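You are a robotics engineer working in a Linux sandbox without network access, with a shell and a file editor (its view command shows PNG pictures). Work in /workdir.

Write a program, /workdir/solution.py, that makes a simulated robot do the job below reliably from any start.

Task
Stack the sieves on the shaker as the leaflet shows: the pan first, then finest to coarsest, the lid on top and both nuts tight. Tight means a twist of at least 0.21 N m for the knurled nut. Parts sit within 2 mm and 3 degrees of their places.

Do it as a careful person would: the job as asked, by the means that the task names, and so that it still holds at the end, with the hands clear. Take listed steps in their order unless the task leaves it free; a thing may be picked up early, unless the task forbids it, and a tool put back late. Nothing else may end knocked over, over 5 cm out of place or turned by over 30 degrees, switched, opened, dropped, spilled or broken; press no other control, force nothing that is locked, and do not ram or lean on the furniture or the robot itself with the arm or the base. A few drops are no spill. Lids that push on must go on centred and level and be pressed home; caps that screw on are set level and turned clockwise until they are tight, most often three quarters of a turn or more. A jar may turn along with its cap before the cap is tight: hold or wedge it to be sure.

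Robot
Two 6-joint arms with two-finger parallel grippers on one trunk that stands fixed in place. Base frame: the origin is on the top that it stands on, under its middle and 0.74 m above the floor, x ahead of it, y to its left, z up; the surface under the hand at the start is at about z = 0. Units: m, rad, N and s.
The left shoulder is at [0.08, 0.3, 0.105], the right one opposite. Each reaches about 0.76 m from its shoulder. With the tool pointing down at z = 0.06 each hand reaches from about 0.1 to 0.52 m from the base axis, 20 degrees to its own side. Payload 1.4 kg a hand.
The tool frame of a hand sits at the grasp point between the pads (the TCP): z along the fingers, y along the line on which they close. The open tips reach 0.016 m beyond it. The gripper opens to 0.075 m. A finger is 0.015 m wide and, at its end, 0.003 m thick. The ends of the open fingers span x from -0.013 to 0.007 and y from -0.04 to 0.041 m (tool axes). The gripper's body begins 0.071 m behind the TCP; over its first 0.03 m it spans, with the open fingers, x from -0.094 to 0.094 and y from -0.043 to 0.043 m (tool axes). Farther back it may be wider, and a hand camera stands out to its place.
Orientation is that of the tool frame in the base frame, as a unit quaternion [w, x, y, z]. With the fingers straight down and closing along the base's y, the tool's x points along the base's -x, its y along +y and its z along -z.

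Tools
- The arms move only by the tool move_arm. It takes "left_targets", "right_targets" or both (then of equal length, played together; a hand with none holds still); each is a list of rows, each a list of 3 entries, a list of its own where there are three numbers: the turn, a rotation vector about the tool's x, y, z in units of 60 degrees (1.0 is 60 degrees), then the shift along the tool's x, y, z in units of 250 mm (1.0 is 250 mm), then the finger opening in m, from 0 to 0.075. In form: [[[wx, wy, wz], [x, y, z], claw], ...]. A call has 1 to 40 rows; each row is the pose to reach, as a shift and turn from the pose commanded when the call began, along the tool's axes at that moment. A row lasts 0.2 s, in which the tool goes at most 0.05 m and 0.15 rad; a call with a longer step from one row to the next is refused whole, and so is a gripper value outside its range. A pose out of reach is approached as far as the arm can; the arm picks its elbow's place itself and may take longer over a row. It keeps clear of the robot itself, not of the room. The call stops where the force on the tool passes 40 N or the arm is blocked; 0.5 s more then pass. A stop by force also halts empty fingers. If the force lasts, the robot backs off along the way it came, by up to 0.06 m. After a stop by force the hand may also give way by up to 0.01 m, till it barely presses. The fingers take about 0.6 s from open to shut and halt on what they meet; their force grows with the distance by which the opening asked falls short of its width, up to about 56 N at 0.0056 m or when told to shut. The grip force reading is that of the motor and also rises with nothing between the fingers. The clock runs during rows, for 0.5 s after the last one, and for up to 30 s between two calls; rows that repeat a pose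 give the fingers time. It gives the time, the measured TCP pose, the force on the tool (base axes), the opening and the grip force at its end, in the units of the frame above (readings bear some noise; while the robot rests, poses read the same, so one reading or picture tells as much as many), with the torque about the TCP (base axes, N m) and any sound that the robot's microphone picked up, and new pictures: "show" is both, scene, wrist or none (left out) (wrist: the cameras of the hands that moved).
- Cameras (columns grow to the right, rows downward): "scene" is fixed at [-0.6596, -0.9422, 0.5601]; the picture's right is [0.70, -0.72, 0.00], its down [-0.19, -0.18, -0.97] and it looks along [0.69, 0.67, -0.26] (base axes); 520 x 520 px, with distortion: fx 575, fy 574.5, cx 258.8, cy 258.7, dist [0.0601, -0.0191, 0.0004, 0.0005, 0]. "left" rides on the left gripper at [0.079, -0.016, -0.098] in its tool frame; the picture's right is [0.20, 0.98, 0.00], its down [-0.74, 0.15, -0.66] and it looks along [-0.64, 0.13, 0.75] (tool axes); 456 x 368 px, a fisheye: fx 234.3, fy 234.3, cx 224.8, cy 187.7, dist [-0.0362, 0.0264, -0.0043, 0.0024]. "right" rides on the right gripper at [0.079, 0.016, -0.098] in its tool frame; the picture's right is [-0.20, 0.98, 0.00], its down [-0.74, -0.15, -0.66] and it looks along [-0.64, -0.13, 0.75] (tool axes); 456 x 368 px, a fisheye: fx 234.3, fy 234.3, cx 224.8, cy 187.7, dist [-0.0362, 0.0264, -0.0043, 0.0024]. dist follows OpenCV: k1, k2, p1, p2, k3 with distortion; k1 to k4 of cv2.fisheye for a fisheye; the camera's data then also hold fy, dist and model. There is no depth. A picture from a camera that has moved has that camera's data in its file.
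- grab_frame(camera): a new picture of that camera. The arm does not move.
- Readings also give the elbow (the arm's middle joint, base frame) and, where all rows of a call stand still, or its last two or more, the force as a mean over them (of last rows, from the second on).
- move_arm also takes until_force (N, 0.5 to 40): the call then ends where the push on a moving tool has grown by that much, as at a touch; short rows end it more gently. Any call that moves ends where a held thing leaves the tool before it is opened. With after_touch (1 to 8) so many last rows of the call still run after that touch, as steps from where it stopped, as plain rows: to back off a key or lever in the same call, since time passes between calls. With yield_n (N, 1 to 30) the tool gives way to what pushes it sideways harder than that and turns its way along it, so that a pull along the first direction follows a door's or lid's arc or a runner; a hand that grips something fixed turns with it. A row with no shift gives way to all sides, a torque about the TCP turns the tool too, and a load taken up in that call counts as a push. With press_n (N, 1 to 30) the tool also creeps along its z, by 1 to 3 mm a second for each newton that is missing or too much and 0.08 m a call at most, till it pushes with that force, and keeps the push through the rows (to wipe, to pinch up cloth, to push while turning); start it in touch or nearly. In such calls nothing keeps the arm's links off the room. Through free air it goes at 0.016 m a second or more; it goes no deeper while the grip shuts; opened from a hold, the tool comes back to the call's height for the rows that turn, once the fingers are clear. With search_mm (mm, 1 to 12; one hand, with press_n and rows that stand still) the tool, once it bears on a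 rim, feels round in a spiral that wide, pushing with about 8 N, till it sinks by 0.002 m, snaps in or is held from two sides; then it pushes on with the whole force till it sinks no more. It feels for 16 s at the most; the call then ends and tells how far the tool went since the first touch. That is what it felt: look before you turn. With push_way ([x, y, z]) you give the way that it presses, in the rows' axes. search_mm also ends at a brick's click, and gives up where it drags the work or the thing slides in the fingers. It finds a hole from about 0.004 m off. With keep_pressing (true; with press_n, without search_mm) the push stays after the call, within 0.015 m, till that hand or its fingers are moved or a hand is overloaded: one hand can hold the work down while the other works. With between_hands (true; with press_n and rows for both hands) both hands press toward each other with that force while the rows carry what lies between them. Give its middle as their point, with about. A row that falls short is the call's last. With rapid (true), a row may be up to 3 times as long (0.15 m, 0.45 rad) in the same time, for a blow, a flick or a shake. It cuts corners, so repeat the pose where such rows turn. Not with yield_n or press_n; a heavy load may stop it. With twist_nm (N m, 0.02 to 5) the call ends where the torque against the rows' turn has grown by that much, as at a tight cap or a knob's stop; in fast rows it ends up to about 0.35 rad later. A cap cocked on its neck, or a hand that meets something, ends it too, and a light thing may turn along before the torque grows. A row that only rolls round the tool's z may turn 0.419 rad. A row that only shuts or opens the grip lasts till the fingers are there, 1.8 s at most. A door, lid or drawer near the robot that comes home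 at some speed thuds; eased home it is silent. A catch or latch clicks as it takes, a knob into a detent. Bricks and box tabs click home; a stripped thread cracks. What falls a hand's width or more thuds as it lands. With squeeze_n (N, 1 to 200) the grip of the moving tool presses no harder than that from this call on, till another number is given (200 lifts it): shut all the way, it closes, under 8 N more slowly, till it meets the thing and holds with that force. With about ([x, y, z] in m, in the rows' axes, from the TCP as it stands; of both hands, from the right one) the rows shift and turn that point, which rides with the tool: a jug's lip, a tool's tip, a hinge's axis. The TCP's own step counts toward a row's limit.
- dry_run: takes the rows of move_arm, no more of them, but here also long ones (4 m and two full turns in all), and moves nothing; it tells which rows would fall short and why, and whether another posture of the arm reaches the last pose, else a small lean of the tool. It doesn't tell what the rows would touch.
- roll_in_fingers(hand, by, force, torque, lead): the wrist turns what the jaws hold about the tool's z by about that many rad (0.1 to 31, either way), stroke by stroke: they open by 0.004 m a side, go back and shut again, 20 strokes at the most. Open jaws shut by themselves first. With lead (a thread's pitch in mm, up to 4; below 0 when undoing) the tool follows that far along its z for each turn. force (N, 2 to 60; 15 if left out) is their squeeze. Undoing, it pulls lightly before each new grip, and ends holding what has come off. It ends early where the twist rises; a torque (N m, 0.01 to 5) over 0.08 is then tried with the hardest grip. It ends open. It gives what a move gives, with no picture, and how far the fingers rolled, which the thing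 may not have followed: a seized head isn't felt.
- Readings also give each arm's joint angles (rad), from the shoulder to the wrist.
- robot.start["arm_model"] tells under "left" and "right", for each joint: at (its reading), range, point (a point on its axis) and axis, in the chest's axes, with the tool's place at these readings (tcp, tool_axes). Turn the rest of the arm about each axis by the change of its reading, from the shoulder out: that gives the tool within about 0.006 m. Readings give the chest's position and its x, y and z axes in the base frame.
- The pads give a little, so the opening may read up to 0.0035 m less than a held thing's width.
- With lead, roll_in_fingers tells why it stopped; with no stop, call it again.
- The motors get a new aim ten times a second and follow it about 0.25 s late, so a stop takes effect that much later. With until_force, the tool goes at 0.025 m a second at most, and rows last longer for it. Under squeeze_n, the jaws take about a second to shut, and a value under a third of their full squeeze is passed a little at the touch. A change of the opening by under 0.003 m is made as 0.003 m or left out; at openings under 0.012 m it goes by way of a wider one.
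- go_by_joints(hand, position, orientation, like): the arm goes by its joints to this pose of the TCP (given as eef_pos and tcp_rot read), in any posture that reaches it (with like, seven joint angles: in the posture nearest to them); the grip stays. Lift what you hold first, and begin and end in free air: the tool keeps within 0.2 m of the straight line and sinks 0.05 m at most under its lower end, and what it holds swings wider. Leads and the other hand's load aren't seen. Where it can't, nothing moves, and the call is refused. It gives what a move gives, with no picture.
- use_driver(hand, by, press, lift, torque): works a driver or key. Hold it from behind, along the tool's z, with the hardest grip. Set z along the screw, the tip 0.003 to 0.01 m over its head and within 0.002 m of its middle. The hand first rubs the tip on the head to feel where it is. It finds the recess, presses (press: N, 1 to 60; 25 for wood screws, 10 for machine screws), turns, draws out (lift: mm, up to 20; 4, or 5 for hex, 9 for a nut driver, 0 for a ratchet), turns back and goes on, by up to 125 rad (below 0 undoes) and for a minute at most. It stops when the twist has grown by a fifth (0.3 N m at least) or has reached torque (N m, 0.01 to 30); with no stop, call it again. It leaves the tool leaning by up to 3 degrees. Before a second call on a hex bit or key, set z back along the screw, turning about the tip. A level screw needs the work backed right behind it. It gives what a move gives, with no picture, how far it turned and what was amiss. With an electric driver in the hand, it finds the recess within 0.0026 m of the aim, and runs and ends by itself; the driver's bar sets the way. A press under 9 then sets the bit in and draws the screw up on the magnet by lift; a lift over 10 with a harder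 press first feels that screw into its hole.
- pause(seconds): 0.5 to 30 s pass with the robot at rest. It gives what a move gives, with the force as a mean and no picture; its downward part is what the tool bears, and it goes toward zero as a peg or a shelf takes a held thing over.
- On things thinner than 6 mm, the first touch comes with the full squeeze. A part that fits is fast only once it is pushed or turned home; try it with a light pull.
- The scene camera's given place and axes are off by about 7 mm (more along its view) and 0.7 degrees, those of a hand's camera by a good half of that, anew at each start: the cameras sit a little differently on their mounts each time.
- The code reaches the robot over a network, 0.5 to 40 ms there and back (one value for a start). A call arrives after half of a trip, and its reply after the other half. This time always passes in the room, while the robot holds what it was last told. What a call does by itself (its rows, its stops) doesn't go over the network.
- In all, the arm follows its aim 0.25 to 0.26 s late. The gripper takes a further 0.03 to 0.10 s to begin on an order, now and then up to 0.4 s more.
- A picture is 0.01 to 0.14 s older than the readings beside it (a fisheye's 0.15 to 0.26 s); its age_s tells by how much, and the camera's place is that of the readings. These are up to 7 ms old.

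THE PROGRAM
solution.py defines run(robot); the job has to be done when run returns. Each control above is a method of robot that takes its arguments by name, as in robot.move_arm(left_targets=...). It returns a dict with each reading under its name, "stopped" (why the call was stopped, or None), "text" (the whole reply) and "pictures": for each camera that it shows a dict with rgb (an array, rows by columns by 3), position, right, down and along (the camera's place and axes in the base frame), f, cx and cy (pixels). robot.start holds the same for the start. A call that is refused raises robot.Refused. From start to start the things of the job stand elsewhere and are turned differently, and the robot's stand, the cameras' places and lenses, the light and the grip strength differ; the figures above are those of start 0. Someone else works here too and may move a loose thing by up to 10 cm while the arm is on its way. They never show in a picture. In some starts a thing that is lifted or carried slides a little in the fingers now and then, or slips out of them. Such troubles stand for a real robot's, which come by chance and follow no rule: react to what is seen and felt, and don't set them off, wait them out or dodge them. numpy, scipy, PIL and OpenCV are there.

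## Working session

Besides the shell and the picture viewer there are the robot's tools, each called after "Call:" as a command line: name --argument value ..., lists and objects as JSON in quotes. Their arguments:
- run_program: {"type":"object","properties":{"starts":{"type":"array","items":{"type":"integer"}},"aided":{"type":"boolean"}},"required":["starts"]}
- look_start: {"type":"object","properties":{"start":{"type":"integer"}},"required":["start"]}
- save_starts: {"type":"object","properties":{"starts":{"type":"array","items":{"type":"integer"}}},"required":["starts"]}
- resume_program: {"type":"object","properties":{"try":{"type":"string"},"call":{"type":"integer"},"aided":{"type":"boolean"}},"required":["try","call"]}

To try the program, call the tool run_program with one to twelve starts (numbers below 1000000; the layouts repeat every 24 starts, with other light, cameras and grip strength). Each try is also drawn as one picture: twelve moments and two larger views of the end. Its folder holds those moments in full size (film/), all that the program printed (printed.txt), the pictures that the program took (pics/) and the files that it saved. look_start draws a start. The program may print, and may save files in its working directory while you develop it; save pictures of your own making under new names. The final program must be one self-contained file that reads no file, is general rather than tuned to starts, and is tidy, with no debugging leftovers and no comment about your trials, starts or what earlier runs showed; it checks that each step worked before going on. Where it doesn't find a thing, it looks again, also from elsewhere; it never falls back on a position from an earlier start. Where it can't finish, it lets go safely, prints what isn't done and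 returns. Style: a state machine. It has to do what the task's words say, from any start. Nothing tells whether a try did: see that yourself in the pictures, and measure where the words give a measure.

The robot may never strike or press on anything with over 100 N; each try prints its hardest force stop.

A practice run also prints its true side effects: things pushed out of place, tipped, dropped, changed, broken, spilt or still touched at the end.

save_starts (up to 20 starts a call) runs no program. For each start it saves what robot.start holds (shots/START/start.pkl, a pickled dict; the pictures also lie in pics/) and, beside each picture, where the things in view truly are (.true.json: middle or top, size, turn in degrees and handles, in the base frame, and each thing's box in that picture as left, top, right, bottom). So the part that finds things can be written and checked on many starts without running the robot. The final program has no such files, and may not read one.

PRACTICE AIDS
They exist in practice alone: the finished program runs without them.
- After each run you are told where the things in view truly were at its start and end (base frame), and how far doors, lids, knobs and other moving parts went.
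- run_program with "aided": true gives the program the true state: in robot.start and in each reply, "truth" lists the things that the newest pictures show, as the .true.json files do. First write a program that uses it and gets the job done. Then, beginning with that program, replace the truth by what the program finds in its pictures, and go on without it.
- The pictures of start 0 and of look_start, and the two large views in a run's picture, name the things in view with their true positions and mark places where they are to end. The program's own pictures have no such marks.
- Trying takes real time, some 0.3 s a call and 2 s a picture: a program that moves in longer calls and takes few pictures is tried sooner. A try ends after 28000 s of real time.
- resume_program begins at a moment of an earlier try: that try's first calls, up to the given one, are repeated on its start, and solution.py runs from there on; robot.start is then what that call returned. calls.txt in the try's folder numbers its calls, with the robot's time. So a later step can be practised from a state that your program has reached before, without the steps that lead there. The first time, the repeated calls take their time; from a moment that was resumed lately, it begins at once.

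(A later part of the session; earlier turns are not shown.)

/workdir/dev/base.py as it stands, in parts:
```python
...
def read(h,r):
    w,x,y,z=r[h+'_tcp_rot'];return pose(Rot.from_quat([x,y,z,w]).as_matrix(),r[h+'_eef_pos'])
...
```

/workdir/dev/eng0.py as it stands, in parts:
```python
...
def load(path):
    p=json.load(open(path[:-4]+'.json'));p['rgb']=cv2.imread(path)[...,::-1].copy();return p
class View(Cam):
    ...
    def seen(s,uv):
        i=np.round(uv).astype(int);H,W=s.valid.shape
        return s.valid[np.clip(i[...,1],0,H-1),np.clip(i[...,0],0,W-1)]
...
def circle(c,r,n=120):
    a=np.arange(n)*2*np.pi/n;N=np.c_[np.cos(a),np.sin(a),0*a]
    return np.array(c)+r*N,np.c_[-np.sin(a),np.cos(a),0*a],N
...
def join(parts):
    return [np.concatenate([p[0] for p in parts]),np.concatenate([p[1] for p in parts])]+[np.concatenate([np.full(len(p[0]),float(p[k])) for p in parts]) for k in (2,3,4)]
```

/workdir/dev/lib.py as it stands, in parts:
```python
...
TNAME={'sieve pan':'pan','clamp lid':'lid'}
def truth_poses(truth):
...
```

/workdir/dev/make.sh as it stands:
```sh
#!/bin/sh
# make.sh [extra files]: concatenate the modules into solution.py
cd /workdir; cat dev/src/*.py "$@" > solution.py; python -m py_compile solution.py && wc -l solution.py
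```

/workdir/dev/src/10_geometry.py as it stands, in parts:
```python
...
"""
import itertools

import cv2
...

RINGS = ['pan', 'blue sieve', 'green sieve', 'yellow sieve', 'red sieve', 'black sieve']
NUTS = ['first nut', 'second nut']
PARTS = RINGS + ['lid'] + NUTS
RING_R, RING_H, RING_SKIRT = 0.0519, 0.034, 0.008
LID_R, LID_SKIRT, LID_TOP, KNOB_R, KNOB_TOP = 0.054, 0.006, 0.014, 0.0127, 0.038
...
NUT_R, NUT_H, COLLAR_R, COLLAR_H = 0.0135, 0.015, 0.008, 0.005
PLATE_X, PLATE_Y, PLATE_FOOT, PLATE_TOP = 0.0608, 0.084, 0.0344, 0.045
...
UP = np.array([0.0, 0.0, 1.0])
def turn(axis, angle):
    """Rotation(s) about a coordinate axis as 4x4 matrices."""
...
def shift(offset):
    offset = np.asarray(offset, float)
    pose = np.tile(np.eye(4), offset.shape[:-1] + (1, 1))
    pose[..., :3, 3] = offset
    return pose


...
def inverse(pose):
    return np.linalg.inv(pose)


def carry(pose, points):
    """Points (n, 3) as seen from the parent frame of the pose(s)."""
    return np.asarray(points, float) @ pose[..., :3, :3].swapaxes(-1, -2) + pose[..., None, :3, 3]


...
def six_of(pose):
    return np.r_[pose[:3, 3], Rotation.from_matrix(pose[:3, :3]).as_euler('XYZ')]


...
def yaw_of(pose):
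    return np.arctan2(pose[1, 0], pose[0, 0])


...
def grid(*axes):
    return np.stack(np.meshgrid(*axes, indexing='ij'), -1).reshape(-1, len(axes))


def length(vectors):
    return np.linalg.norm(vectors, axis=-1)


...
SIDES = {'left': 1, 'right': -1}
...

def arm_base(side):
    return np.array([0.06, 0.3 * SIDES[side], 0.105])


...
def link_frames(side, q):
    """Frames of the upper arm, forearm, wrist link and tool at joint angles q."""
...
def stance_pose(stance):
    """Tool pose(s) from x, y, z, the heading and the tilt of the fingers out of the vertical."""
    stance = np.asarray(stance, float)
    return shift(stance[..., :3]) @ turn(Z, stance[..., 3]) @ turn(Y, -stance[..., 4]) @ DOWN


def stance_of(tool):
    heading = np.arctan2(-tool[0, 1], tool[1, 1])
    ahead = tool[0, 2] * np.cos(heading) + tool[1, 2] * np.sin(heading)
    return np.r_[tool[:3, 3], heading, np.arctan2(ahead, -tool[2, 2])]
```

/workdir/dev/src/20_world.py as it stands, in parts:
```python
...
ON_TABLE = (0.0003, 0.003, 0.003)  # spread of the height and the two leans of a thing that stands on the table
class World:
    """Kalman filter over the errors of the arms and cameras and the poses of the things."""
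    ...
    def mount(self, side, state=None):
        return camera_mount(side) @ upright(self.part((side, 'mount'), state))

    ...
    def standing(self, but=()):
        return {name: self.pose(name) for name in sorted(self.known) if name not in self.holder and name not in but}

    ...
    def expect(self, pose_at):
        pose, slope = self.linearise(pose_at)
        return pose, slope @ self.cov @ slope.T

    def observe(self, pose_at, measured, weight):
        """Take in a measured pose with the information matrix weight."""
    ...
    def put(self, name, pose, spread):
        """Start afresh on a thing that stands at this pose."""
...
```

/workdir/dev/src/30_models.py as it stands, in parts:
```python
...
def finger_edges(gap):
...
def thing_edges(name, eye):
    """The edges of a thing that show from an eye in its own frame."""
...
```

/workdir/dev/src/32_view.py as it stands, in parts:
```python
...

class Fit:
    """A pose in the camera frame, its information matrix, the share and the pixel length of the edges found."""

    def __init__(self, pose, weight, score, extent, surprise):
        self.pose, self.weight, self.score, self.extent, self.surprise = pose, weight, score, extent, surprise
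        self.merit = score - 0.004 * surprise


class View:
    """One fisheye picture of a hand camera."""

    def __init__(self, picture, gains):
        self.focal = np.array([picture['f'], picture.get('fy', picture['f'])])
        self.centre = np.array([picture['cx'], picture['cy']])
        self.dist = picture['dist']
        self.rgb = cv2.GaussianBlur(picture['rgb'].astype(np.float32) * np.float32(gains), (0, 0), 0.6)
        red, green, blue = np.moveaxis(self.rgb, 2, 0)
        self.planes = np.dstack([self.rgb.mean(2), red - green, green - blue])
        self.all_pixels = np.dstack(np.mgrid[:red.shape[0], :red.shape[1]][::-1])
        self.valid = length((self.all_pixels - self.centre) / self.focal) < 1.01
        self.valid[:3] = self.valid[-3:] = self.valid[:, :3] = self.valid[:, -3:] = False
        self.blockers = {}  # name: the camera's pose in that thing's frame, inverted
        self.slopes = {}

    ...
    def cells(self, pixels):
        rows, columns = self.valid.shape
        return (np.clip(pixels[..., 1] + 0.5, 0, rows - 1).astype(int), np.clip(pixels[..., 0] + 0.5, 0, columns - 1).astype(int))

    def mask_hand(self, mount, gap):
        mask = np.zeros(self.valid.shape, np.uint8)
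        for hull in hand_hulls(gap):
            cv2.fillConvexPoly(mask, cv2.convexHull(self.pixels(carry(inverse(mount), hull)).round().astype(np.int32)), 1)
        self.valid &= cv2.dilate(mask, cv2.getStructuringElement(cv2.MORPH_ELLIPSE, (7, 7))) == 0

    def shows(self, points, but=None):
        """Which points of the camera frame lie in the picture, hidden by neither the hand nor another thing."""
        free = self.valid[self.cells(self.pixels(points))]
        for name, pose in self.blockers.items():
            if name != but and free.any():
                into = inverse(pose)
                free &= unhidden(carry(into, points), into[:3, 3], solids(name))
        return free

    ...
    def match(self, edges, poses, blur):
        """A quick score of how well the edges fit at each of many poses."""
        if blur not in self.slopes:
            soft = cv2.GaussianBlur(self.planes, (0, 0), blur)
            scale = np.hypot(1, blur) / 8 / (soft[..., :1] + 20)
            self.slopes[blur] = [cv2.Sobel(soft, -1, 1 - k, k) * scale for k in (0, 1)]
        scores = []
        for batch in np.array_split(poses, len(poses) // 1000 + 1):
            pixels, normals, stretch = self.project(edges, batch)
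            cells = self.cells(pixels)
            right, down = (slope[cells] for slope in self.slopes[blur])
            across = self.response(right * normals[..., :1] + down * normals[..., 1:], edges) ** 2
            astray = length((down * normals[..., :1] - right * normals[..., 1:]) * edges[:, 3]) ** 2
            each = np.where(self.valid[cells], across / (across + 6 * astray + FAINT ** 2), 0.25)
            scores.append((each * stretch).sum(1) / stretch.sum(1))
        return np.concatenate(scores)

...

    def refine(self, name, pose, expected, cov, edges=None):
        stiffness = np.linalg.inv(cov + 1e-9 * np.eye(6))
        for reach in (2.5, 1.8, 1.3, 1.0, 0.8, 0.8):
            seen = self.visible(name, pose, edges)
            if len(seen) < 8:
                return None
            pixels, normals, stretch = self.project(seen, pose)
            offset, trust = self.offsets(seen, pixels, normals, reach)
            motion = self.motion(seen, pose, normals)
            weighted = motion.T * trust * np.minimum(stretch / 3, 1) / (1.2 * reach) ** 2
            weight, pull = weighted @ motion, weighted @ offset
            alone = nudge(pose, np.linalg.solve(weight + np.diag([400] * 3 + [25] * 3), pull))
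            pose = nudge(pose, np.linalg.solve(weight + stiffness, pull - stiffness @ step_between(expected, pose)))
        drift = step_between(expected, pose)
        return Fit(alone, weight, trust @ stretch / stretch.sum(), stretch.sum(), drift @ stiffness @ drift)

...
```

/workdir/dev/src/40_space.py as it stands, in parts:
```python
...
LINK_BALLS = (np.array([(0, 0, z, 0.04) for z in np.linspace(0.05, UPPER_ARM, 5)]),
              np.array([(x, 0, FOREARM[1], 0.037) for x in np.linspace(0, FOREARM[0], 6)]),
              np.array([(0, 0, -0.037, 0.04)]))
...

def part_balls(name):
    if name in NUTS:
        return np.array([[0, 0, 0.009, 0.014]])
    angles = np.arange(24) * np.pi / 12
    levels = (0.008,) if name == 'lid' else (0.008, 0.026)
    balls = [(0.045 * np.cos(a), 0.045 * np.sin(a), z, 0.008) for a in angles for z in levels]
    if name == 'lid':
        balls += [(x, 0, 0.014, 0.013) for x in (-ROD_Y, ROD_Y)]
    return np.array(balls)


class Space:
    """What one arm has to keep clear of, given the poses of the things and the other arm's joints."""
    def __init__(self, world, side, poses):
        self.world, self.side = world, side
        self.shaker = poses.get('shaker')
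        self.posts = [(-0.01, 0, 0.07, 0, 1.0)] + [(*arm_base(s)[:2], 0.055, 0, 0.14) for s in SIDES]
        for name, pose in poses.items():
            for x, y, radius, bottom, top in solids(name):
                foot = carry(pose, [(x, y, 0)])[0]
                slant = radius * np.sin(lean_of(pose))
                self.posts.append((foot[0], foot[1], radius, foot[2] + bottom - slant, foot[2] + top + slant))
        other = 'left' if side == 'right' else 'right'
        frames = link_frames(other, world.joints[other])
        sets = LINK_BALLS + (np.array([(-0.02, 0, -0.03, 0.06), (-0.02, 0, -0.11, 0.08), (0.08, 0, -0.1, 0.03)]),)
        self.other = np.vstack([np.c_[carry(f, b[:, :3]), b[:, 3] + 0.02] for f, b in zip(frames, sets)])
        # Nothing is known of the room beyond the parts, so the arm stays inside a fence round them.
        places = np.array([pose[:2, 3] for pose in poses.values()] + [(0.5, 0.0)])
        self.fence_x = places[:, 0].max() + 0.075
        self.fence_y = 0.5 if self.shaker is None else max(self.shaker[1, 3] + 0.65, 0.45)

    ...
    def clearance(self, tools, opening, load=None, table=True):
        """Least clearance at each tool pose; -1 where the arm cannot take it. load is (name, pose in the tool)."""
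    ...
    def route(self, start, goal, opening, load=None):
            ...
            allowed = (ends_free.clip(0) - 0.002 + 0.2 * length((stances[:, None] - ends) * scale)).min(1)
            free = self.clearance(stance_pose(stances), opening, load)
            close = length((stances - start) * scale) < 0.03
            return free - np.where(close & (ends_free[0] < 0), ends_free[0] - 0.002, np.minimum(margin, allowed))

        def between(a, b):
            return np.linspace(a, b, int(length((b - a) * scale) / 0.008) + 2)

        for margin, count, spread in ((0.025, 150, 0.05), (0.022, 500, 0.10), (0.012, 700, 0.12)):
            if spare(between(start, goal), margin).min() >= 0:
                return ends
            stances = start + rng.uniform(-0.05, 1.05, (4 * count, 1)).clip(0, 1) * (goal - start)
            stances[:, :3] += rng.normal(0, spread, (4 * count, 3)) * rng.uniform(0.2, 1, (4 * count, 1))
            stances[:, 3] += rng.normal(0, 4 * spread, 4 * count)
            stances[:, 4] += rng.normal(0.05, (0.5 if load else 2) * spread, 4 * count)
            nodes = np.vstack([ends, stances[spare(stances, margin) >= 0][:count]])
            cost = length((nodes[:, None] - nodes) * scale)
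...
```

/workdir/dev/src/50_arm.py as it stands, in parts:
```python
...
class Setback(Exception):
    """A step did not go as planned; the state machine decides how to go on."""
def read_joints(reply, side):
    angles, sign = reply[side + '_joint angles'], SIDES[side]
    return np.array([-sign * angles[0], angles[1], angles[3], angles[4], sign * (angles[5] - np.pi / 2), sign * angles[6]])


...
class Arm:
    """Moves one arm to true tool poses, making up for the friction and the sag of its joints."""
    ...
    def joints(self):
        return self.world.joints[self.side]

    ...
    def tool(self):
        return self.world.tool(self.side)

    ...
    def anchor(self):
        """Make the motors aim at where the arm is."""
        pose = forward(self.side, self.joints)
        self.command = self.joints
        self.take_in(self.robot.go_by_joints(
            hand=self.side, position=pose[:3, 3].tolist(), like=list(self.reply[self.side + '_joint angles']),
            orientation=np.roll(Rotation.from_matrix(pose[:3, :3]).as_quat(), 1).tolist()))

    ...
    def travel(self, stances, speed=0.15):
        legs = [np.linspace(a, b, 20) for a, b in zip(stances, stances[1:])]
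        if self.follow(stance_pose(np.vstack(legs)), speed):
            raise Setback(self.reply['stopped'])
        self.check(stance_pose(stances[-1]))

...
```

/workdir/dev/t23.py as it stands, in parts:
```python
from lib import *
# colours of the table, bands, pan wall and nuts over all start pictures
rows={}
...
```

```bash
cd /workdir/dev; python - <<'E'
s=open('src/32_view.py').read()
a=s.index('class Fit:');b=s.index('class View:')
s=s[:a]+'''@dataclass
class Fit:
    pose: np.ndarray  # in the camera frame
    weight: np.ndarray  # its information matrix
    middle: np.ndarray  # of the edges that show
    score: float  # the share of these edges that were found
    extent: float  # their length in pixels
    surprise: float  # squared Mahalanobis distance from the expected pose

    @property
    def merit(self):
        return self.score - 0.004 * self.surprise


'''+s[b:]
s=s.replace('''        return Fit(alone, weight, trust @ stretch / stretch.sum(), stretch.sum(), drift @ stiffness @ drift)''','''        return Fit(alone, weight, carry(pose, seen[:, 0]).mean(0), trust @ stretch / stretch.sum(), stretch.sum(),
                   drift @ stiffness @ drift)''')
s=s.replace('''        self.blockers = {}  # name: the camera's pose in that thing's frame, inverted
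''','''        self.blockers = {}  # name: pose in the camera frame
''')
s=s.replace('''    def shows(self, points, but=None):''','''    def mask_balls(self, centres, radii):
        mask = np.zeros(self.valid.shape, np.uint8)
        for pixel, centre, radius in zip(self.pixels(centres), centres, radii):
            if centre[2] > 0:
                cv2.circle(mask, tuple(pixel.astype(int).tolist()), int(self.focal[0] * radius / length(centre)), 1, -1)
        self.valid &= mask == 0

    def colours(self, points):
        """Brightness, and red minus green and green minus blue as shares of it, at points of the camera frame."""
        planes = self.planes[self.cells(self.pixels(points))]
        return np.concatenate([planes[..., :1], planes[..., 1:] / (planes[..., :1] + 1)], -1)

    def shows(self, points, but=None):''')
s=s.replace('''    def refine(self, name''','''    def share(self, name, pose):
        """How much of a thing's edges the picture would show."""
        edges = thing_edges(name, inverse(pose)[:3, 3])
        stretch = length(edges[:, 1])
        return stretch @ self.shows(carry(pose, edges[:, 0]), name) / (stretch.sum() + 1e-9)

    def refine(self, name''')
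open('src/32_view.py','w').write(s)
s=open('src/10_geometry.py').read()
s=s.replace("import itertools\n","from dataclasses import dataclass\n")
s=s.replace('''def arm_base(side):''','''def other(side):
    return 'left' if side == 'right' else 'right'


def arm_base(side):''')
open('src/10_geometry.py','w').write(s)
s=open('src/40_space.py').read()
a=s.index("        other = 'left' if");b=s.index("        # Nothing is known")
s=s[:a]+"        self.other = arm_balls(other(side), world.joints[other(side)]) + [0, 0, 0, 0.02]\n"+s[b:]
s=s.replace('''def part_balls(name):''','''def arm_balls(side, q):
    """A coarse cover of a whole arm in the base frame."""
    sets = LINK_BALLS + (np.array([(-0.02, 0, -0.03, 0.06), (-0.02, 0, -0.11, 0.08), (0.08, 0, -0.1, 0.03)]),)
    return np.vstack([np.c_[carry(frame, balls[:, :3]), balls[:, 3]] for frame, balls in zip(link_frames(side, q), sets)])


def part_balls(name):''')
open('src/40_space.py','w').write(s)
E
cat > src/45_eyes.py <<'E'
# ------------------------------------------------------------------ finding and following the things

TABLE_COLOUR = np.array([180.0, 155.0, 125.0])
BAND_COLOUR = {'pan': (115, 0.15, 0.19), 'blue sieve': (90, -0.2, -0.4), 'green sieve': (90, -0.3, 0.4),
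               'yellow sieve': (115, 0.27, 0.7), 'red sieve': (92, 0.7, 0.15), 'black sieve': (65, 0.11, 0.11)}


def footprint(name):
    return {'lid': LID_R, 'shaker': 0.068}.get(name, NUT_R if name in NUTS else RING_R)


def is_brass(colours):
    return (colours[..., 1] > 0.2) & (colours[..., 1] < 0.5) & (colours[..., 2] > 0.36) & (colours[..., 0] > 50)


def white_balance(picture):
    """Gains that give the table its usual colour."""
    pixels = picture['rgb'][:len(picture['rgb']) // 2].reshape(-1, 3).astype(float)
    red, green, blue = pixels.T
    table = pixels[(red > green) & (green > blue) & (blue < 0.9 * red) & (blue > 0.5 * red) & (red > 60)]
    return TABLE_COLOUR / np.median(table, 0) if len(table) > 2000 else np.ones(3)


class Eyes:
    """Looks with the hand cameras and keeps the world up to date."""

    def __init__(self, robot, world):
        self.robot, self.world = robot, world
        self.gains = {side: white_balance(robot.start['pictures'][side]) for side in SIDES}
        self.mounted = set()  # the cameras whose place on the hand has been measured
        self.lost = set(PARTS + ['shaker'])  # the things whose place is not known now
        self.fixed = {'shaker'}  # the things that nobody moves

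    def look(self, side, gap, wanted=(), picture=None):
        """Follow the things in view and search for those that are gone or wanted; returns the fits by name."""
        world = self.world
        view = View(picture or self.robot.grab_frame(camera=side)['pictures'][side], self.gains[side])
        if side not in self.mounted and gap > 0.07:
            self.find_fingers(view, side, gap)
        held = [name for name, holder in world.holder.items() if holder[0] == side]
        view.mask_hand(world.mount(side), gap + 0.005 * (gap > 0.01 and bool(held)))
        balls = arm_balls(other(side), world.joints[other(side)])
        view.mask_balls(carry(inverse(world.camera(side)), balls[:, :3]), balls[:, 3])
        lost_before, fits = set(self.lost), {}
        poses = self.place_blockers(view, side)
        for name in sorted(poses, key=lambda n: (n not in held, length(poses[n][:3, 3]) / footprint(n) ** 0.5)):
            self.follow(view, side, name, fits)
        sought = (self.lost - lost_before) | (self.lost & set(wanted))
        for kind, names in (('shaker', ['shaker']), ('ring', RINGS), ('lid', ['lid']), (NUTS[0], NUTS)):
            if sought & set(names):
                self.search(view, side, kind, names, fits)
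        return fits

    def place_blockers(self, view, side):
        into = inverse(self.world.camera(side))
        view.blockers = {name: into @ self.world.pose(name) for name in sorted(self.world.known - self.lost)}
        return view.blockers

    def seen_from(self, side, name):
        return lambda state: inverse(self.world.camera(side, state)) @ self.world.pose(name, state)

    def take_in(self, pose_at, fit, depth_share=0.003):
        """Pass a fit on to the filter, with an allowance for the errors of the edge model."""
        distance = length(fit.middle)
        lever = np.eye(6)
        lever[:3, 3:] = np.cross(np.eye(3), fit.pose[:3, 3] - fit.middle).T
        floor = np.diag([(0.0001 + 0.0005 * distance) ** 2] * 3 + [0.005 ** 2] * 3)
        floor[:3, :3] += depth_share ** 2 * np.outer(fit.middle, fit.middle)
        self.world.observe(pose_at, fit.pose, np.linalg.solve(np.eye(6) + fit.weight @ lever @ floor @ lever.T, fit.weight))

    def find_fingers(self, view, side, gap):
        def pose_at(state):
            return inverse(self.world.mount(side, state))

        fit = view.fit('fingers', *self.world.expect(pose_at), finger_edges(gap))
        if fit and fit.score > 0.75:
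            self.take_in(pose_at, fit, 0.006)
            self.mounted.add(side)

    def follow(self, view, side, name, fits):
        expected, cov = self.world.expect(self.seen_from(side, name))
        size = view.focal[0] * footprint(name) / length(expected[:3, 3])
        share = view.share(name, expected)
        if share < 0.2 or size < (6 if name in NUTS else 20):
            return
        fit = view.fit(name, expected, cov)
        if fit and fit.score > 0.5 and fit.surprise < 30 and fit.extent > 30:
            self.take_in(self.seen_from(side, name), fit)
            self.place_blockers(view, side)
            fits[name] = fit
        elif share > 0.55 and name not in self.fixed and name not in self.world.holder:
            self.lost.add(name)
            self.place_blockers(view, side)

    def is_free(self, places, kind):
        """Which places lie on the table, away from the robot and from the things whose place is known."""
        x, y = places.T
        free = (x > -0.02) & (x < 0.66) & (np.abs(y) < 0.8)
        taken = [(np.zeros(2), 0.05)] + [(arm_base(side)[:2], 0.045) for side in SIDES]
        taken += [(pose[:2, 3], footprint(name)) for name, pose in self.world.standing(self.lost).items()]
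        for centre, radius in taken:
            free &= length(places - centre) > radius + footprint(kind) - 0.012
        return free

    def scan(self, view, side, kind):
        """The likeliest poses (base frame) of a kind of thing on the table, best first."""
        camera, cov = self.world.expect(lambda state: self.world.camera(side, state))
        into, eye = inverse(camera), camera[:3, 3]
        height = {'shaker': PLATE_TOP, 'ring': 0.028}.get(kind, 0.012)
        doubt = min(int(np.sqrt(cov[3, 3] + cov[4, 4]) / 0.022), 2) * (kind not in NUTS)
        found = []
        for step, blur, closest, farthest in ((4, 2.5, 0, 6 * footprint(kind)), (2, 1.3, 6 * footprint(kind), 0.75)):
            rays = view.rays(view.all_pixels[::step, ::step].reshape(-1, 2)) @ camera[:3, :3].T
            reach = (height - eye[2]) / np.minimum(rays[:, 2], -1e-6)
            sight = (rays * reach[:, None])[(reach > closest) & (reach <= farthest)]
            sight = sight[self.is_free(eye[:2] + sight[:, :2], kind)]
            if kind in NUTS:
                sight = sight[is_brass(view.colours(sight @ camera[:3, :3]))]
            tiles = np.unique((sight[:, :2] / 0.07).round(), axis=0, return_inverse=True)[1].ravel()
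            for tile in np.unique(tiles):
                edges = thing_edges(kind, height * UP - sight[tiles == tile].mean(0))
                edges = edges[length(edges[:, 0, :2]) < 0.056] if kind == 'lid' else edges
                points = np.vstack([sight[tiles == tile] * (1 + 0.045 * k) for k in range(-doubt, doubt + 1)])
                poses = shift(eye + points - height * UP)
                scores = view.match(edges[::len(edges) // 50 + 1], into @ poses, blur)
                found += [(scores[k], poses[k], blur) for k in np.argsort(-scores)[:12] if scores[k] > 0.3]
        peaks = []
        for _, pose, blur in sorted(found, key=lambda entry: -entry[0]):
            if all(length(pose[:2, 3] - peak[:2, 3]) > 0.8 * footprint(kind) for peak in peaks):
                peaks.append(self.best_yaw(view, into, kind, pose, blur))
            if len(peaks) == {'ring': 9, 'shaker': 3, 'lid': 3}.get(kind, 6):
                break
        return peaks

    @staticmethod
    def best_yaw(view, into, kind, pose, blur):
        if kind not in ('lid', 'shaker'):
            return pose
        tries = []
        for yaw in np.arange(-1.57, 1.57, 0.07) if kind == 'lid' else np.arange(-0.3, 0.31, 0.03):
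            poses = shift(grid((-0.003, 0, 0.003), (-0.003, 0, 0.003), (0,))) @ pose @ turn(Z, yaw)
            scores = view.match(thing_edges(kind, inverse(into @ poses[4])[:3, 3]), into @ poses, blur)
            tries.append((scores.max(), poses[scores.argmax()]))
        return max(tries, key=lambda entry: entry[0])[1]

    @staticmethod
    def ring_name(view, pose):
        """Which ring this is, by the colour of its wall; None if the wall does not show well."""
        eye = inverse(pose)[:3, 3]
        angles = np.arctan2(eye[1], eye[0]) + np.linspace(-0.9, 0.9, 31)
        points = carry(pose, np.c_[RING_R * np.cos(angles), RING_R * np.sin(angles), np.full(31, 0.021)])
        points = points[view.shows(points)]
        if len(points) < 15 or length(eye[:2]) - RING_R < 0.45 * eye[2]:
            return None
        colour = np.median(view.colours(points), 0)
        misses = {name: length((colour - known) / (150, 1, 1)) for name, known in BAND_COLOUR.items()}
        best, second = sorted(misses, key=misses.get)[:2]
        return best if misses[best] < 0.7 * misses[second] else None

    def search(self, view, side, kind, names, fits):
        world = self.world
        for pose in self.scan(view, side, kind):
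            missing = [name for name in names if name in self.lost]
            if not missing or not self.is_free(pose[None, :2, 3], kind)[0]:
                continue
            start = inverse(world.camera(side)) @ pose
            pose = shift(-pose[2, 3] * UP) @ pose
            expected, cov = world.expect(lambda state: inverse(world.camera(side, state)) @ pose)
            spread = (0.03, 0.03, *ON_TABLE, 0.1)
            axes = np.kron(np.eye(2), expected[:3, :3])
            cov += axes @ np.diag(np.square(spread)) @ axes.T
            fit = view.refine(kind, start, expected, cov)
            name = missing[0]
            if kind == 'ring' and fit:
                name = self.ring_name(view, fit.pose)
                fit = view.refine(name, fit.pose, expected, cov) if name in missing else None
            if fit and fit.score > 0.62 and fit.surprise < 20 and view.share(name, fit.pose) > 0.5:
                world.put(name, pose, spread)
                self.take_in(self.seen_from(side, name), fit)
                self.lost.discard(name)
                self.place_blockers(view, side)
                fits[name] = fit


E
cat > t24.py <<'E'
from lib import *
class R: pass
ims=[];S={}
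for s in [int(a) for a in sys.argv[1:]] or range(24):
    d=pickle.load(open(f'/workdir/shots/{s}/start.pkl','rb'));r=R();r.start=d
    w=World({k:read_joints(d,k) for k in SIDES});e=Eyes(r,w);P={};t=time.time();out=''
    for h in SIDES:
        tr=json.load(open(f'/workdir/shots/{s}/pics/000_{h}.true.json'));P=truth_poses(tr if isinstance(tr,list) else tr['things'])
        fits=e.look(h,.075,PARTS+['shaker'],d['pictures'][h]);out+=f' |{h[0]} '
        for n,f in fits.items():
            c=[P[k] for k in (NUTS if n in NUTS else [n]) if k in P]
            err=min([length(w.pose(n)[:2,3]-p[:2,3]) for p in c],default=-1)
            out+=f'{n[:4]}:{f.score:.2f}/'+(f'{err*1000:.0f} ' if n!='shaker' else f'{w.pose(n)[:2,3].round(3)} {np.degrees(yaw_of(w.pose(n))):.1f} ')
        out+='miss '+','.join(k[:3] for k in P if k not in w.known)
    print(s,f'{time.time()-t:.1f}s',out)
E
python t24.py
```

```text
0 12.0s  |l firs:0.64/499 miss pan,blu,gre,yel,red,bla,lid,sec |r pan:0.78/2 lid:0.68/7 miss blu,gre,yel,red,bla,sec
1 12.0s  |l yell:0.82/14 miss pan,blu,gre,red,bla,lid,fir,sec |r lid:0.63/7 miss pan,blu,gre,red,bla,fir,sec
2 10.6s  |l yell:0.81/9 firs:0.90/3 miss pan,blu,gre,red,bla,lid,sec |r lid:0.77/10 miss pan,blu,gre,red,bla,sec
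3 3.6s  |l shak:0.85/[0.369 0.211] -3.8 yell:0.78/28 lid:0.69/23 miss pan,blu,gre,red,bla,fir,sec |r lid:0.75/12 miss pan,blu,gre,red,bla,fir,sec
4 7.3s  |l shak:0.66/[0.374 0.209] 0.1 yell:0.81/6 firs:0.85/6 miss pan,blu,gre,red,bla,lid,sec |r lid:0.71/7 miss pan,blu,gre,red,bla,sec
5 6.7s  |l yell:0.68/8 firs:0.85/11 miss pan,blu,gre,red,bla,lid,sec |r yell:0.64/1 lid:0.65/5 seco:0.89/3 miss pan,blu,gre,red,bla
6 8.6s  |l miss pan,blu,gre,yel,red,bla,lid,fir,sec |r pan:0.75/12 gree:0.71/15 firs:0.70/16 miss blu,yel,red,bla,lid,sec
7 8.4s  |l yell:0.84/9 miss pan,blu,gre,red,bla,lid,fir,sec |r lid:0.71/5 miss pan,blu,gre,red,bla,fir,sec
8 10.7s  |l yell:0.81/5 miss pan,blu,gre,red,bla,lid,fir,sec |r lid:0.71/6 miss pan,blu,gre,red,bla,fir,sec
9 10.4s  |l yell:0.85/2 miss pan,blu,gre,red,bla,lid,fir |r lid:0.70/2 miss pan,blu,gre,red,bla,fir
10 7.9s  |l blac:0.76/2 miss pan,blu,gre,yel,red,lid,fir,sec |r lid:0.67/14 firs:0.88/12 miss pan,blu,gre,yel,red,sec
11 8.6s  |l yell:0.78/1 firs:0.63/510 miss pan,blu,gre,red,bla,lid,sec |r lid:0.76/9 miss pan,blu,gre,red,bla,sec
12 9.8s  |l yell:0.77/3 firs:0.86/8 miss pan,blu,gre,red,bla,lid,sec |r lid:0.71/5 miss pan,blu,gre,red,bla,sec
13 9.5s  |l yell:0.79/2 miss pan,blu,gre,red,bla,lid,fir,sec |r lid:0.73/6 miss pan,blu,gre,red,bla,fir,sec
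14 9.9s  |l firs:0.67/546 miss pan,blu,gre,yel,red,bla,lid,sec |r lid:0.63/14 miss pan,blu,gre,yel,red,bla,sec
15 3.9s  |l shak:0.73/[0.373 0.31 ] 2.8 yell:0.76/8 lid:0.70/17 miss pan,blu,gre,red,bla,fir |r lid:0.69/23 miss pan,blu,gre,red,bla,fir
16 8.3s  |l blac:0.75/4 miss pan,blu,gre,yel,red,lid,fir,sec |r blac:0.67/4 lid:0.68/7 firs:0.85/1 seco:0.93/5 miss pan,blu,gre,yel,red
17 5.0s  |l shak:0.83/[0.367 0.209] -0.9 yell:0.82/3 lid:0.79/6 firs:0.91/1 miss pan,blu,gre,red,bla,sec |r lid:0.70/13 miss pan,blu,gre,red,bla,sec
18 10.4s  |l firs:0.88/15 miss pan,blu,gre,yel,red,bla,lid,sec |r miss pan,blu,gre,yel,red,bla,lid,sec
19 8.1s  |l yell:0.79/3 miss pan,blu,gre,red,bla,lid,fir,sec |r miss pan,blu,gre,red,bla,lid,fir,sec
20 8.3s  |l yell:0.81/10 miss pan,blu,gre,red,bla,lid,fir,sec |r lid:0.65/7 miss pan,blu,gre,red,bla,fir,sec
21 6.6s  |l blac:0.74/3 firs:0.84/11 seco:0.66/331 miss pan,blu,gre,yel,red,lid |r firs:0.82/14 lid:0.68/8 miss pan,blu,gre,yel,red
22 6.9s  |l yell:0.80/7 firs:0.83/21 miss pan,blu,gre,red,bla,lid,sec |r firs:0.77/5 lid:0.68/6 miss pan,blu,gre,red,bla,sec
23 8.2s  |l yell:0.76/3 blac:0.63/8 miss pan,blu,gre,red,lid,fir,sec |r miss pan,blu,gre,red,lid,fir,secsrc:585: RuntimeWarning: invalid value encountered in divide
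```

```bash
cd /workdir/dev; python - <<'E'
s=open('src/45_eyes.py').read()
s=s.replace('''            if fit and fit.score > 0.62 and fit.surprise < 20 and view.share(name, fit.pose) > 0.5:
''','''            if fit and self.is_convincing(view, name, fit):
''')
s=s.replace('''    def search(self''','''    @staticmethod
    def is_convincing(view, name, fit):
        if fit.score < 0.62 or fit.surprise > 20 or view.share(name, fit.pose) < (0.3 if name == 'shaker' else 0.5):
            return False
        if name not in NUTS:
            return True
        circle = turn(Z, np.arange(24) * np.pi / 12)[:, :3, 0]
        top, around = (view.colours(carry(fit.pose, points)) for points in (0.009 * circle + NUT_H * UP, 0.03 * circle))
        return fit.score > 0.68 and is_brass(top).mean() > 0.7 and (np.abs(around[:, 2] - 0.22) < 0.08).mean() > 0.5

    def search(self''')
open('src/45_eyes.py','w').write(s)
s=open('src/32_view.py').read()
s=s.replace("scores.append((each * stretch).sum(1) / stretch.sum(1))","scores.append((each * stretch).sum(1) / (stretch.sum(1) + 1e-9))")
open('src/32_view.py','w').write(s)
E
python t24.py 2>&1 | sed 's/miss [a-z,]*//g'
cat > t25.py <<'E'
from lib import *
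w=World({s:np.array([-SIDES[s]*-1.2,0.2,1.8,1,0,0]) for s in SIDES});sp=Space(w,'left',{})
sp.fence_x=2
for z in (.02,.03,.08,.12,.16,.2,.24,.28,.32,.36):
    row=''
    for r in np.arange(.08,.62,.04):
        ts=np.arange(-.4,1.3,.05);c=sp.clearance(stance_pose(np.array([[.06+r,.3,z,0,t] for t in ts])),.03,table=False);ok=ts[c>.005]
        row+=f' {ok.min():5.2f}:{ok.max():4.2f}' if len(ok) else '     --    '
    print(z,row)
print(np.arange(.08,.62,.04))
E
python t25.py
```

```text
0 12.5s  |l  |r pan:0.78/2 lid:0.68/7 
1 8.6s  |l shak:0.84/[0.36  0.109] -3.3 yell:0.82/15  |r lid:0.63/7 
2 9.5s  |l yell:0.81/9 firs:0.90/3  |r lid:0.77/10 
3 3.0s  |l shak:0.85/[0.369 0.211] -3.8 yell:0.78/28 lid:0.69/23  |r lid:0.75/12 
4 5.9s  |l shak:0.66/[0.374 0.209] 0.1 yell:0.81/6 firs:0.85/6  |r lid:0.71/7 
5 6.0s  |l yell:0.68/8 firs:0.85/11  |r yell:0.64/1 lid:0.65/5 seco:0.89/3 
6 8.5s  |l  |r pan:0.75/12 gree:0.71/15 firs:0.70/16 
7 5.5s  |l shak:0.85/[0.374 0.105] -0.4 yell:0.84/10  |r lid:0.71/5 
8 7.3s  |l yell:0.81/5  |r lid:0.71/6 
9 8.0s  |l yell:0.85/2  |r lid:0.70/2 
10 7.6s  |l blac:0.76/2  |r lid:0.67/14 firs:0.88/12 
11 8.4s  |l shak:0.87/[0.373 0.11 ] -0.0 yell:0.78/3  |r lid:0.76/9 
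12 5.5s  |l shak:0.88/[0.383 0.216] 2.5 yell:0.76/8 firs:0.78/12  |r lid:0.71/5 
13 5.4s  |l shak:0.88/[0.378 0.109] 0.9 yell:0.78/3  |r lid:0.73/6 
14 8.3s  |l  |r lid:0.63/14 
15 3.5s  |l shak:0.73/[0.373 0.31 ] 2.8 yell:0.76/8 lid:0.70/17  |r lid:0.69/23 
16 5.4s  |l blac:0.75/4  |r blac:0.67/2 shak:0.88/[ 0.368 -0.09 ] -0.1 lid:0.68/1 firs:0.82/0 seco:0.91/0 
17 4.5s  |l shak:0.83/[0.367 0.209] -0.9 yell:0.82/3 lid:0.79/6 firs:0.91/1  |r lid:0.70/13 
18 8.5s  |l firs:0.88/15  |r 
19 8.3s  |l yell:0.79/3  |r 
20 6.3s  |l shak:0.90/[0.361 0.103] -0.7 yell:0.81/9  |r lid:0.65/7 
21 5.4s  |l blac:0.74/3 firs:0.84/11  |r firs:0.82/12 shak:0.86/[ 0.38 -0.09] 0.7 lid:0.68/13 
22 5.2s  |l shak:0.87/[0.355 0.11 ] -1.0 yell:0.80/9 firs:0.73/14  |r firs:0.79/8 lid:0.68/4 
23 8.2s  |l yell:0.76/3 blac:0.63/8  |r 
0.02      --         --     -0.40:-0.00 -0.40:0.55 -0.40:0.95 -0.40:1.05 -0.40:1.20 -0.30:1.25 -0.15:1.25 -0.05:1.25  0.10:1.25  0.25:1.25  0.40:1.25  0.60:1.25
0.03      --         --     -0.40:-0.00 -0.40:0.55 -0.40:1.00 -0.40:1.10 -0.35:1.25 -0.25:1.25 -0.15:1.25 -0.05:1.25  0.10:1.25  0.30:1.25  0.45:1.25  0.60:1.25
0.08      --         --     -0.40:0.05 -0.40:0.55 -0.40:1.20 -0.30:1.25 -0.20:1.25 -0.15:1.25 -0.05:1.25  0.05:1.25  0.20:1.25  0.35:1.25  0.50:1.25  0.65:1.25
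0.12      --     -0.25:-0.25 -0.25:0.30 -0.25:1.25 -0.20:1.25 -0.15:1.25 -0.10:1.25 -0.00:1.25  0.05:1.25  0.15:1.25  0.30:1.25  0.45:1.25  0.60:1.25  0.75:1.25
0.16      --      0.10:0.35 -0.00:0.70 -0.00:1.25 -0.00:1.25 -0.00:1.25  0.05:1.25  0.10:1.25  0.20:1.25  0.25:1.25  0.40:1.25  0.55:1.25  0.65:1.25  0.80:1.25
0.2   0.60:0.70  0.40:0.95  0.25:1.15  0.20:1.25  0.15:1.25  0.15:1.25  0.20:1.25  0.25:1.25  0.30:1.25  0.40:1.25  0.50:1.25  0.65:1.25  0.75:1.25  0.90:1.25
0.24      --      0.60:1.00  0.45:1.25  0.40:1.25  0.35:1.25  0.35:1.25  0.35:1.25  0.35:1.25  0.45:1.25  0.50:1.25  0.60:1.25  0.75:1.25  0.85:1.25  1.00:1.25
0.28      --      0.75:1.00  0.65:1.25  0.55:1.25  0.50:1.25  0.50:1.25  0.50:1.25  0.50:1.25  0.55:1.25  0.65:1.25  0.75:1.25  0.85:1.25  0.95:1.25  1.10:1.25
0.32      --      0.90:1.00  0.80:1.25  0.70:1.25  0.65:1.25  0.65:1.25  0.65:1.25  0.65:1.25  0.70:1.25  0.75:1.25  0.85:1.25  1.00:1.25  1.10:1.25  1.20:1.25
0.36      --      1.00:1.00  0.90:1.25  0.85:1.25  0.80:1.25  0.75:1.25  0.75:1.25  0.80:1.25  0.85:1.25  0.90:1.25  1.00:1.25  1.10:1.25  1.20:1.25     --    
[0.08 0.12 0.16 0.2  0.24 0.28 0.32 0.36 0.4  0.44 0.48 0.52 0.56 0.6 ]
```

```bash
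cd /workdir/dev; df -h /workdir | tail -1; cat > src/70_job.py <<'E'
# ------------------------------------------------------------------ the job

NEAR_VIEW, FAR_VIEW = (0.17, 0.15, 0.06), (0.25, 0.29, 0.62)  # distance from the arm's base, height and tilt
PARKED = 0.8  # outward bearing of an arm at rest


def vantage(side, outward, view=NEAR_VIEW):
    """The stance from which an arm looks in a direction, counted outward from straight ahead."""
    heading = outward * SIDES[side]
    return np.r_[arm_base(side)[:2] + view[0] * np.array([np.cos(heading), np.sin(heading)]), view[1], heading, view[2]]


class Job:
    """The state machine: each state does one step and returns the next state."""

    def __init__(self, robot):
        self.robot = robot
        self.world = World({side: read_joints(robot.start, side) for side in SIDES})
        self.eyes = Eyes(robot, self.world)
        self.arms = {side: Arm(robot, self.world, side) for side in SIDES}

    def look(self, arm, wanted=()):
        return self.eyes.look(arm.side, arm.gap, wanted)

    def go(self, arm, stance, load=None):
        space = Space(self.world, arm.side, self.world.standing())
        route = space.route(stance_of(arm.tool), stance, max(arm.gap, arm.opening), load)
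        if route is None:
            raise Setback('there is no clear way')
        arm.travel(route)

    def look_from(self, side, stance, wanted):
        """Look from a vantage if the arm can get there."""
        arm = self.arms[side]
        if Space(self.world, side, self.world.standing()).clearance(stance_pose([stance]), arm.opening)[0] > 0.02:
            self.go(arm, stance)
            self.look(arm, wanted)

    def survey(self):
        everything = PARTS + ['shaker']
        for side, arm in self.arms.items():
            self.eyes.look(side, arm.gap, everything, self.robot.start['pictures'][side])
        for arm in self.arms.values():
            arm.anchor()
        for outward in (0, -1.0, PARKED):
            for side in SIDES:
                self.look_from(side, vantage(side, outward), everything)
        for side in SIDES:
            for outward in (0.3, -0.3, -0.9):
                self.look_from(side, vantage(side, outward, FAR_VIEW), everything)
            self.go(self.arms[side], vantage(side, PARKED))
E
cat > logger.py <<'E'

# ---- development only
import pickle,copy,time
np.set_printoptions(precision=4,suppress=True,linewidth=200)
LOG=[];TNAME={'sieve pan':'pan','clamp lid':'lid'};TRUTH=[None]
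_look=Eyes.look
def look(self,side,gap,wanted=(),picture=None):
    truth=self.robot.start.get('truth')
    if picture is None:
        r=self.robot.grab_frame(camera=side);picture=r['pictures'][side];truth=r.get('truth');t=r.get('t')
    else: t=0
    e=dict(side=side,gap=gap,wanted=list(wanted),truth=truth,t=t,world=copy.deepcopy(self.world.__dict__),eyes={k:copy.deepcopy(v) for k,v in self.__dict__.items() if k not in('robot','world')},tag=TAG[0],
           pic={k:(cv2.imencode('.png',v)[1].tobytes() if k=='rgb' else v) for k,v in picture.items()})
    fits=_look(self,side,gap,wanted,picture)
    e['fits']={n:dict(f.__dict__) for n,f in fits.items()};e['after']={n:self.world.pose(n) for n in self.world.known};e['lost']=set(self.lost);e['tool']=self.world.tool(side)
    with open('log.pkl','ab') as f: pickle.dump(e,f)
    TRUTH[0]=truth
    return fits
Eyes.look=look
TAG=['']
def true_centre(name,near):
    c=[np.array(t['centre']) for t in TRUTH[0] or [] if TNAME.get(t['name'],t['name'])==('knurled nut' if name in NUTS else name)]
    return min(c,key=lambda p:length(p-near)) if c else None
def errors(job):
    out=''
    for n in PARTS:
        if n not in job.world.known: out+=f' {n[:3]}:--';continue
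        p=job.world.pose(n)[:3,3];c=true_centre(n,p)
        out+=f' {n[:3]}:'+('?' if c is None else f'{1000*length(c[:2]-p[:2]):.0f}')+('L' if n in job.eyes.lost else '')
    return out
E
cat > x20.py <<'E'
def run(robot):
    job=Job(robot)
    try: job.survey()
    except Setback as e: print('SETBACK',e)
    print(errors(job),six_of(job.world.pose('shaker'))[[0,1,5]],job.arms['left'].reply['t'],job.arms['right'].reply['t'])
E
./make.sh dev/logger.py dev/x20.py
cat > t26.py <<'E'
from lib import *
class R: pass
for s in (3,4,15,17,12,6,2):
    d=pickle.load(open(f'/workdir/shots/{s}/start.pkl','rb'));r=R();r.start=d;job=Job(r)
    for h,arm in job.arms.items(): job.eyes.look(h,.075,PARTS+['shaker'],d['pictures'][h])
    for h,arm in job.arms.items():
        sp=Space(job.world,h,job.world.standing());t=time.time();a=stance_of(arm.tool);b=vantage(h,0);rt=sp.route(a,b,.075)
        print(s,h,sp.clearance(stance_pose(np.array([a,b])),.075),round(time.time()-t,1),None if rt is None else rt.round(3).tolist())
E
python t26.py
```

```text
/dev/vda        252G  1.8G   80G   3% /
1219 solution.py
3 left [0.0023 0.0331] 7.0 [[0.41, 0.283, 0.143, 0.083, 0.048], [0.406, 0.35, 0.145, 0.17, 0.324], [0.322, 0.351, 0.149, 0.158, 0.233], [0.23, 0.3, 0.15, 0.0, 0.06]]
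3 right [0.0963 0.0302] 0.0 [[0.399, -0.285, 0.129, -0.072, 0.017], [0.23, -0.3, 0.15, 0.0, 0.06]]
4 left [0.0024 0.0322] 9.0 [[0.404, 0.297, 0.133, 0.015, 0.019], [0.403, 0.359, 0.138, 0.128, 0.306], [0.317, 0.365, 0.139, 0.09, 0.204], [0.283, 0.345, 0.145, 0.041, 0.135], [0.23, 0.3, 0.15, 0.0, 0.06]]
4 right [0.0979 0.0316] 0.0 [[0.405, -0.298, 0.129, -0.004, 0.031], [0.23, -0.3, 0.15, 0.0, 0.06]]
15 left [0.0209 0.0321] 9.7 None
15 right [0.0947 0.0321] 0.0 [[0.397, -0.293, 0.128, -0.054, -0.011], [0.23, -0.3, 0.15, 0.0, 0.06]]
17 left [0.011  0.0334] 11.4 None
17 right [0.1016 0.03  ] 0.0 [[0.418, -0.294, 0.133, -0.005, 0.086], [0.23, -0.3, 0.15, 0.0, 0.06]]
12 left [0.1078 0.0331] 0.0 [[0.196, 0.525, 0.124, 0.029, -0.014], [0.23, 0.3, 0.15, 0.0, 0.06]]
12 right [0.0973 0.0314] 0.0 [[0.405, -0.297, 0.13, -0.005, 0.035], [0.23, -0.3, 0.15, 0.0, 0.06]]
6 left [0.0944 0.0326] 0.0 [[0.399, 0.295, 0.11, 0.007, -0.002], [0.23, 0.3, 0.15, 0.0, 0.06]]
6 right [0.1027 0.0324] 0.0 [[0.194, -0.633, 0.119, -0.013, 0.015], [0.23, -0.3, 0.15, 0.0, 0.06]]
2 left [0.1027 0.0321] 0.0 [[0.404, 0.299, 0.119, 0.01, 0.027], [0.23, 0.3, 0.15, 0.0, 0.06]]
2 right [0.0937 0.032 ] 0.0 [[0.398, -0.291, 0.129, -0.004, -0.004], [0.23, -0.3, 0.15, 0.0, 0.06]]
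```

```bash
cd /workdir/dev; sed -i 's/(0.012, 700, 0.12)):/(0.012, 600, 0.12), (0.004, 400, 0.08)):/' src/40_space.py; python t26.py | grep -E '^(15|17) left'; ./make.sh dev/logger.py dev/x20.py
```

```text
15 left [0.0209 0.0321] 14.8 None
17 left [0.011  0.0334] 10.8 None
1219 solution.py
```

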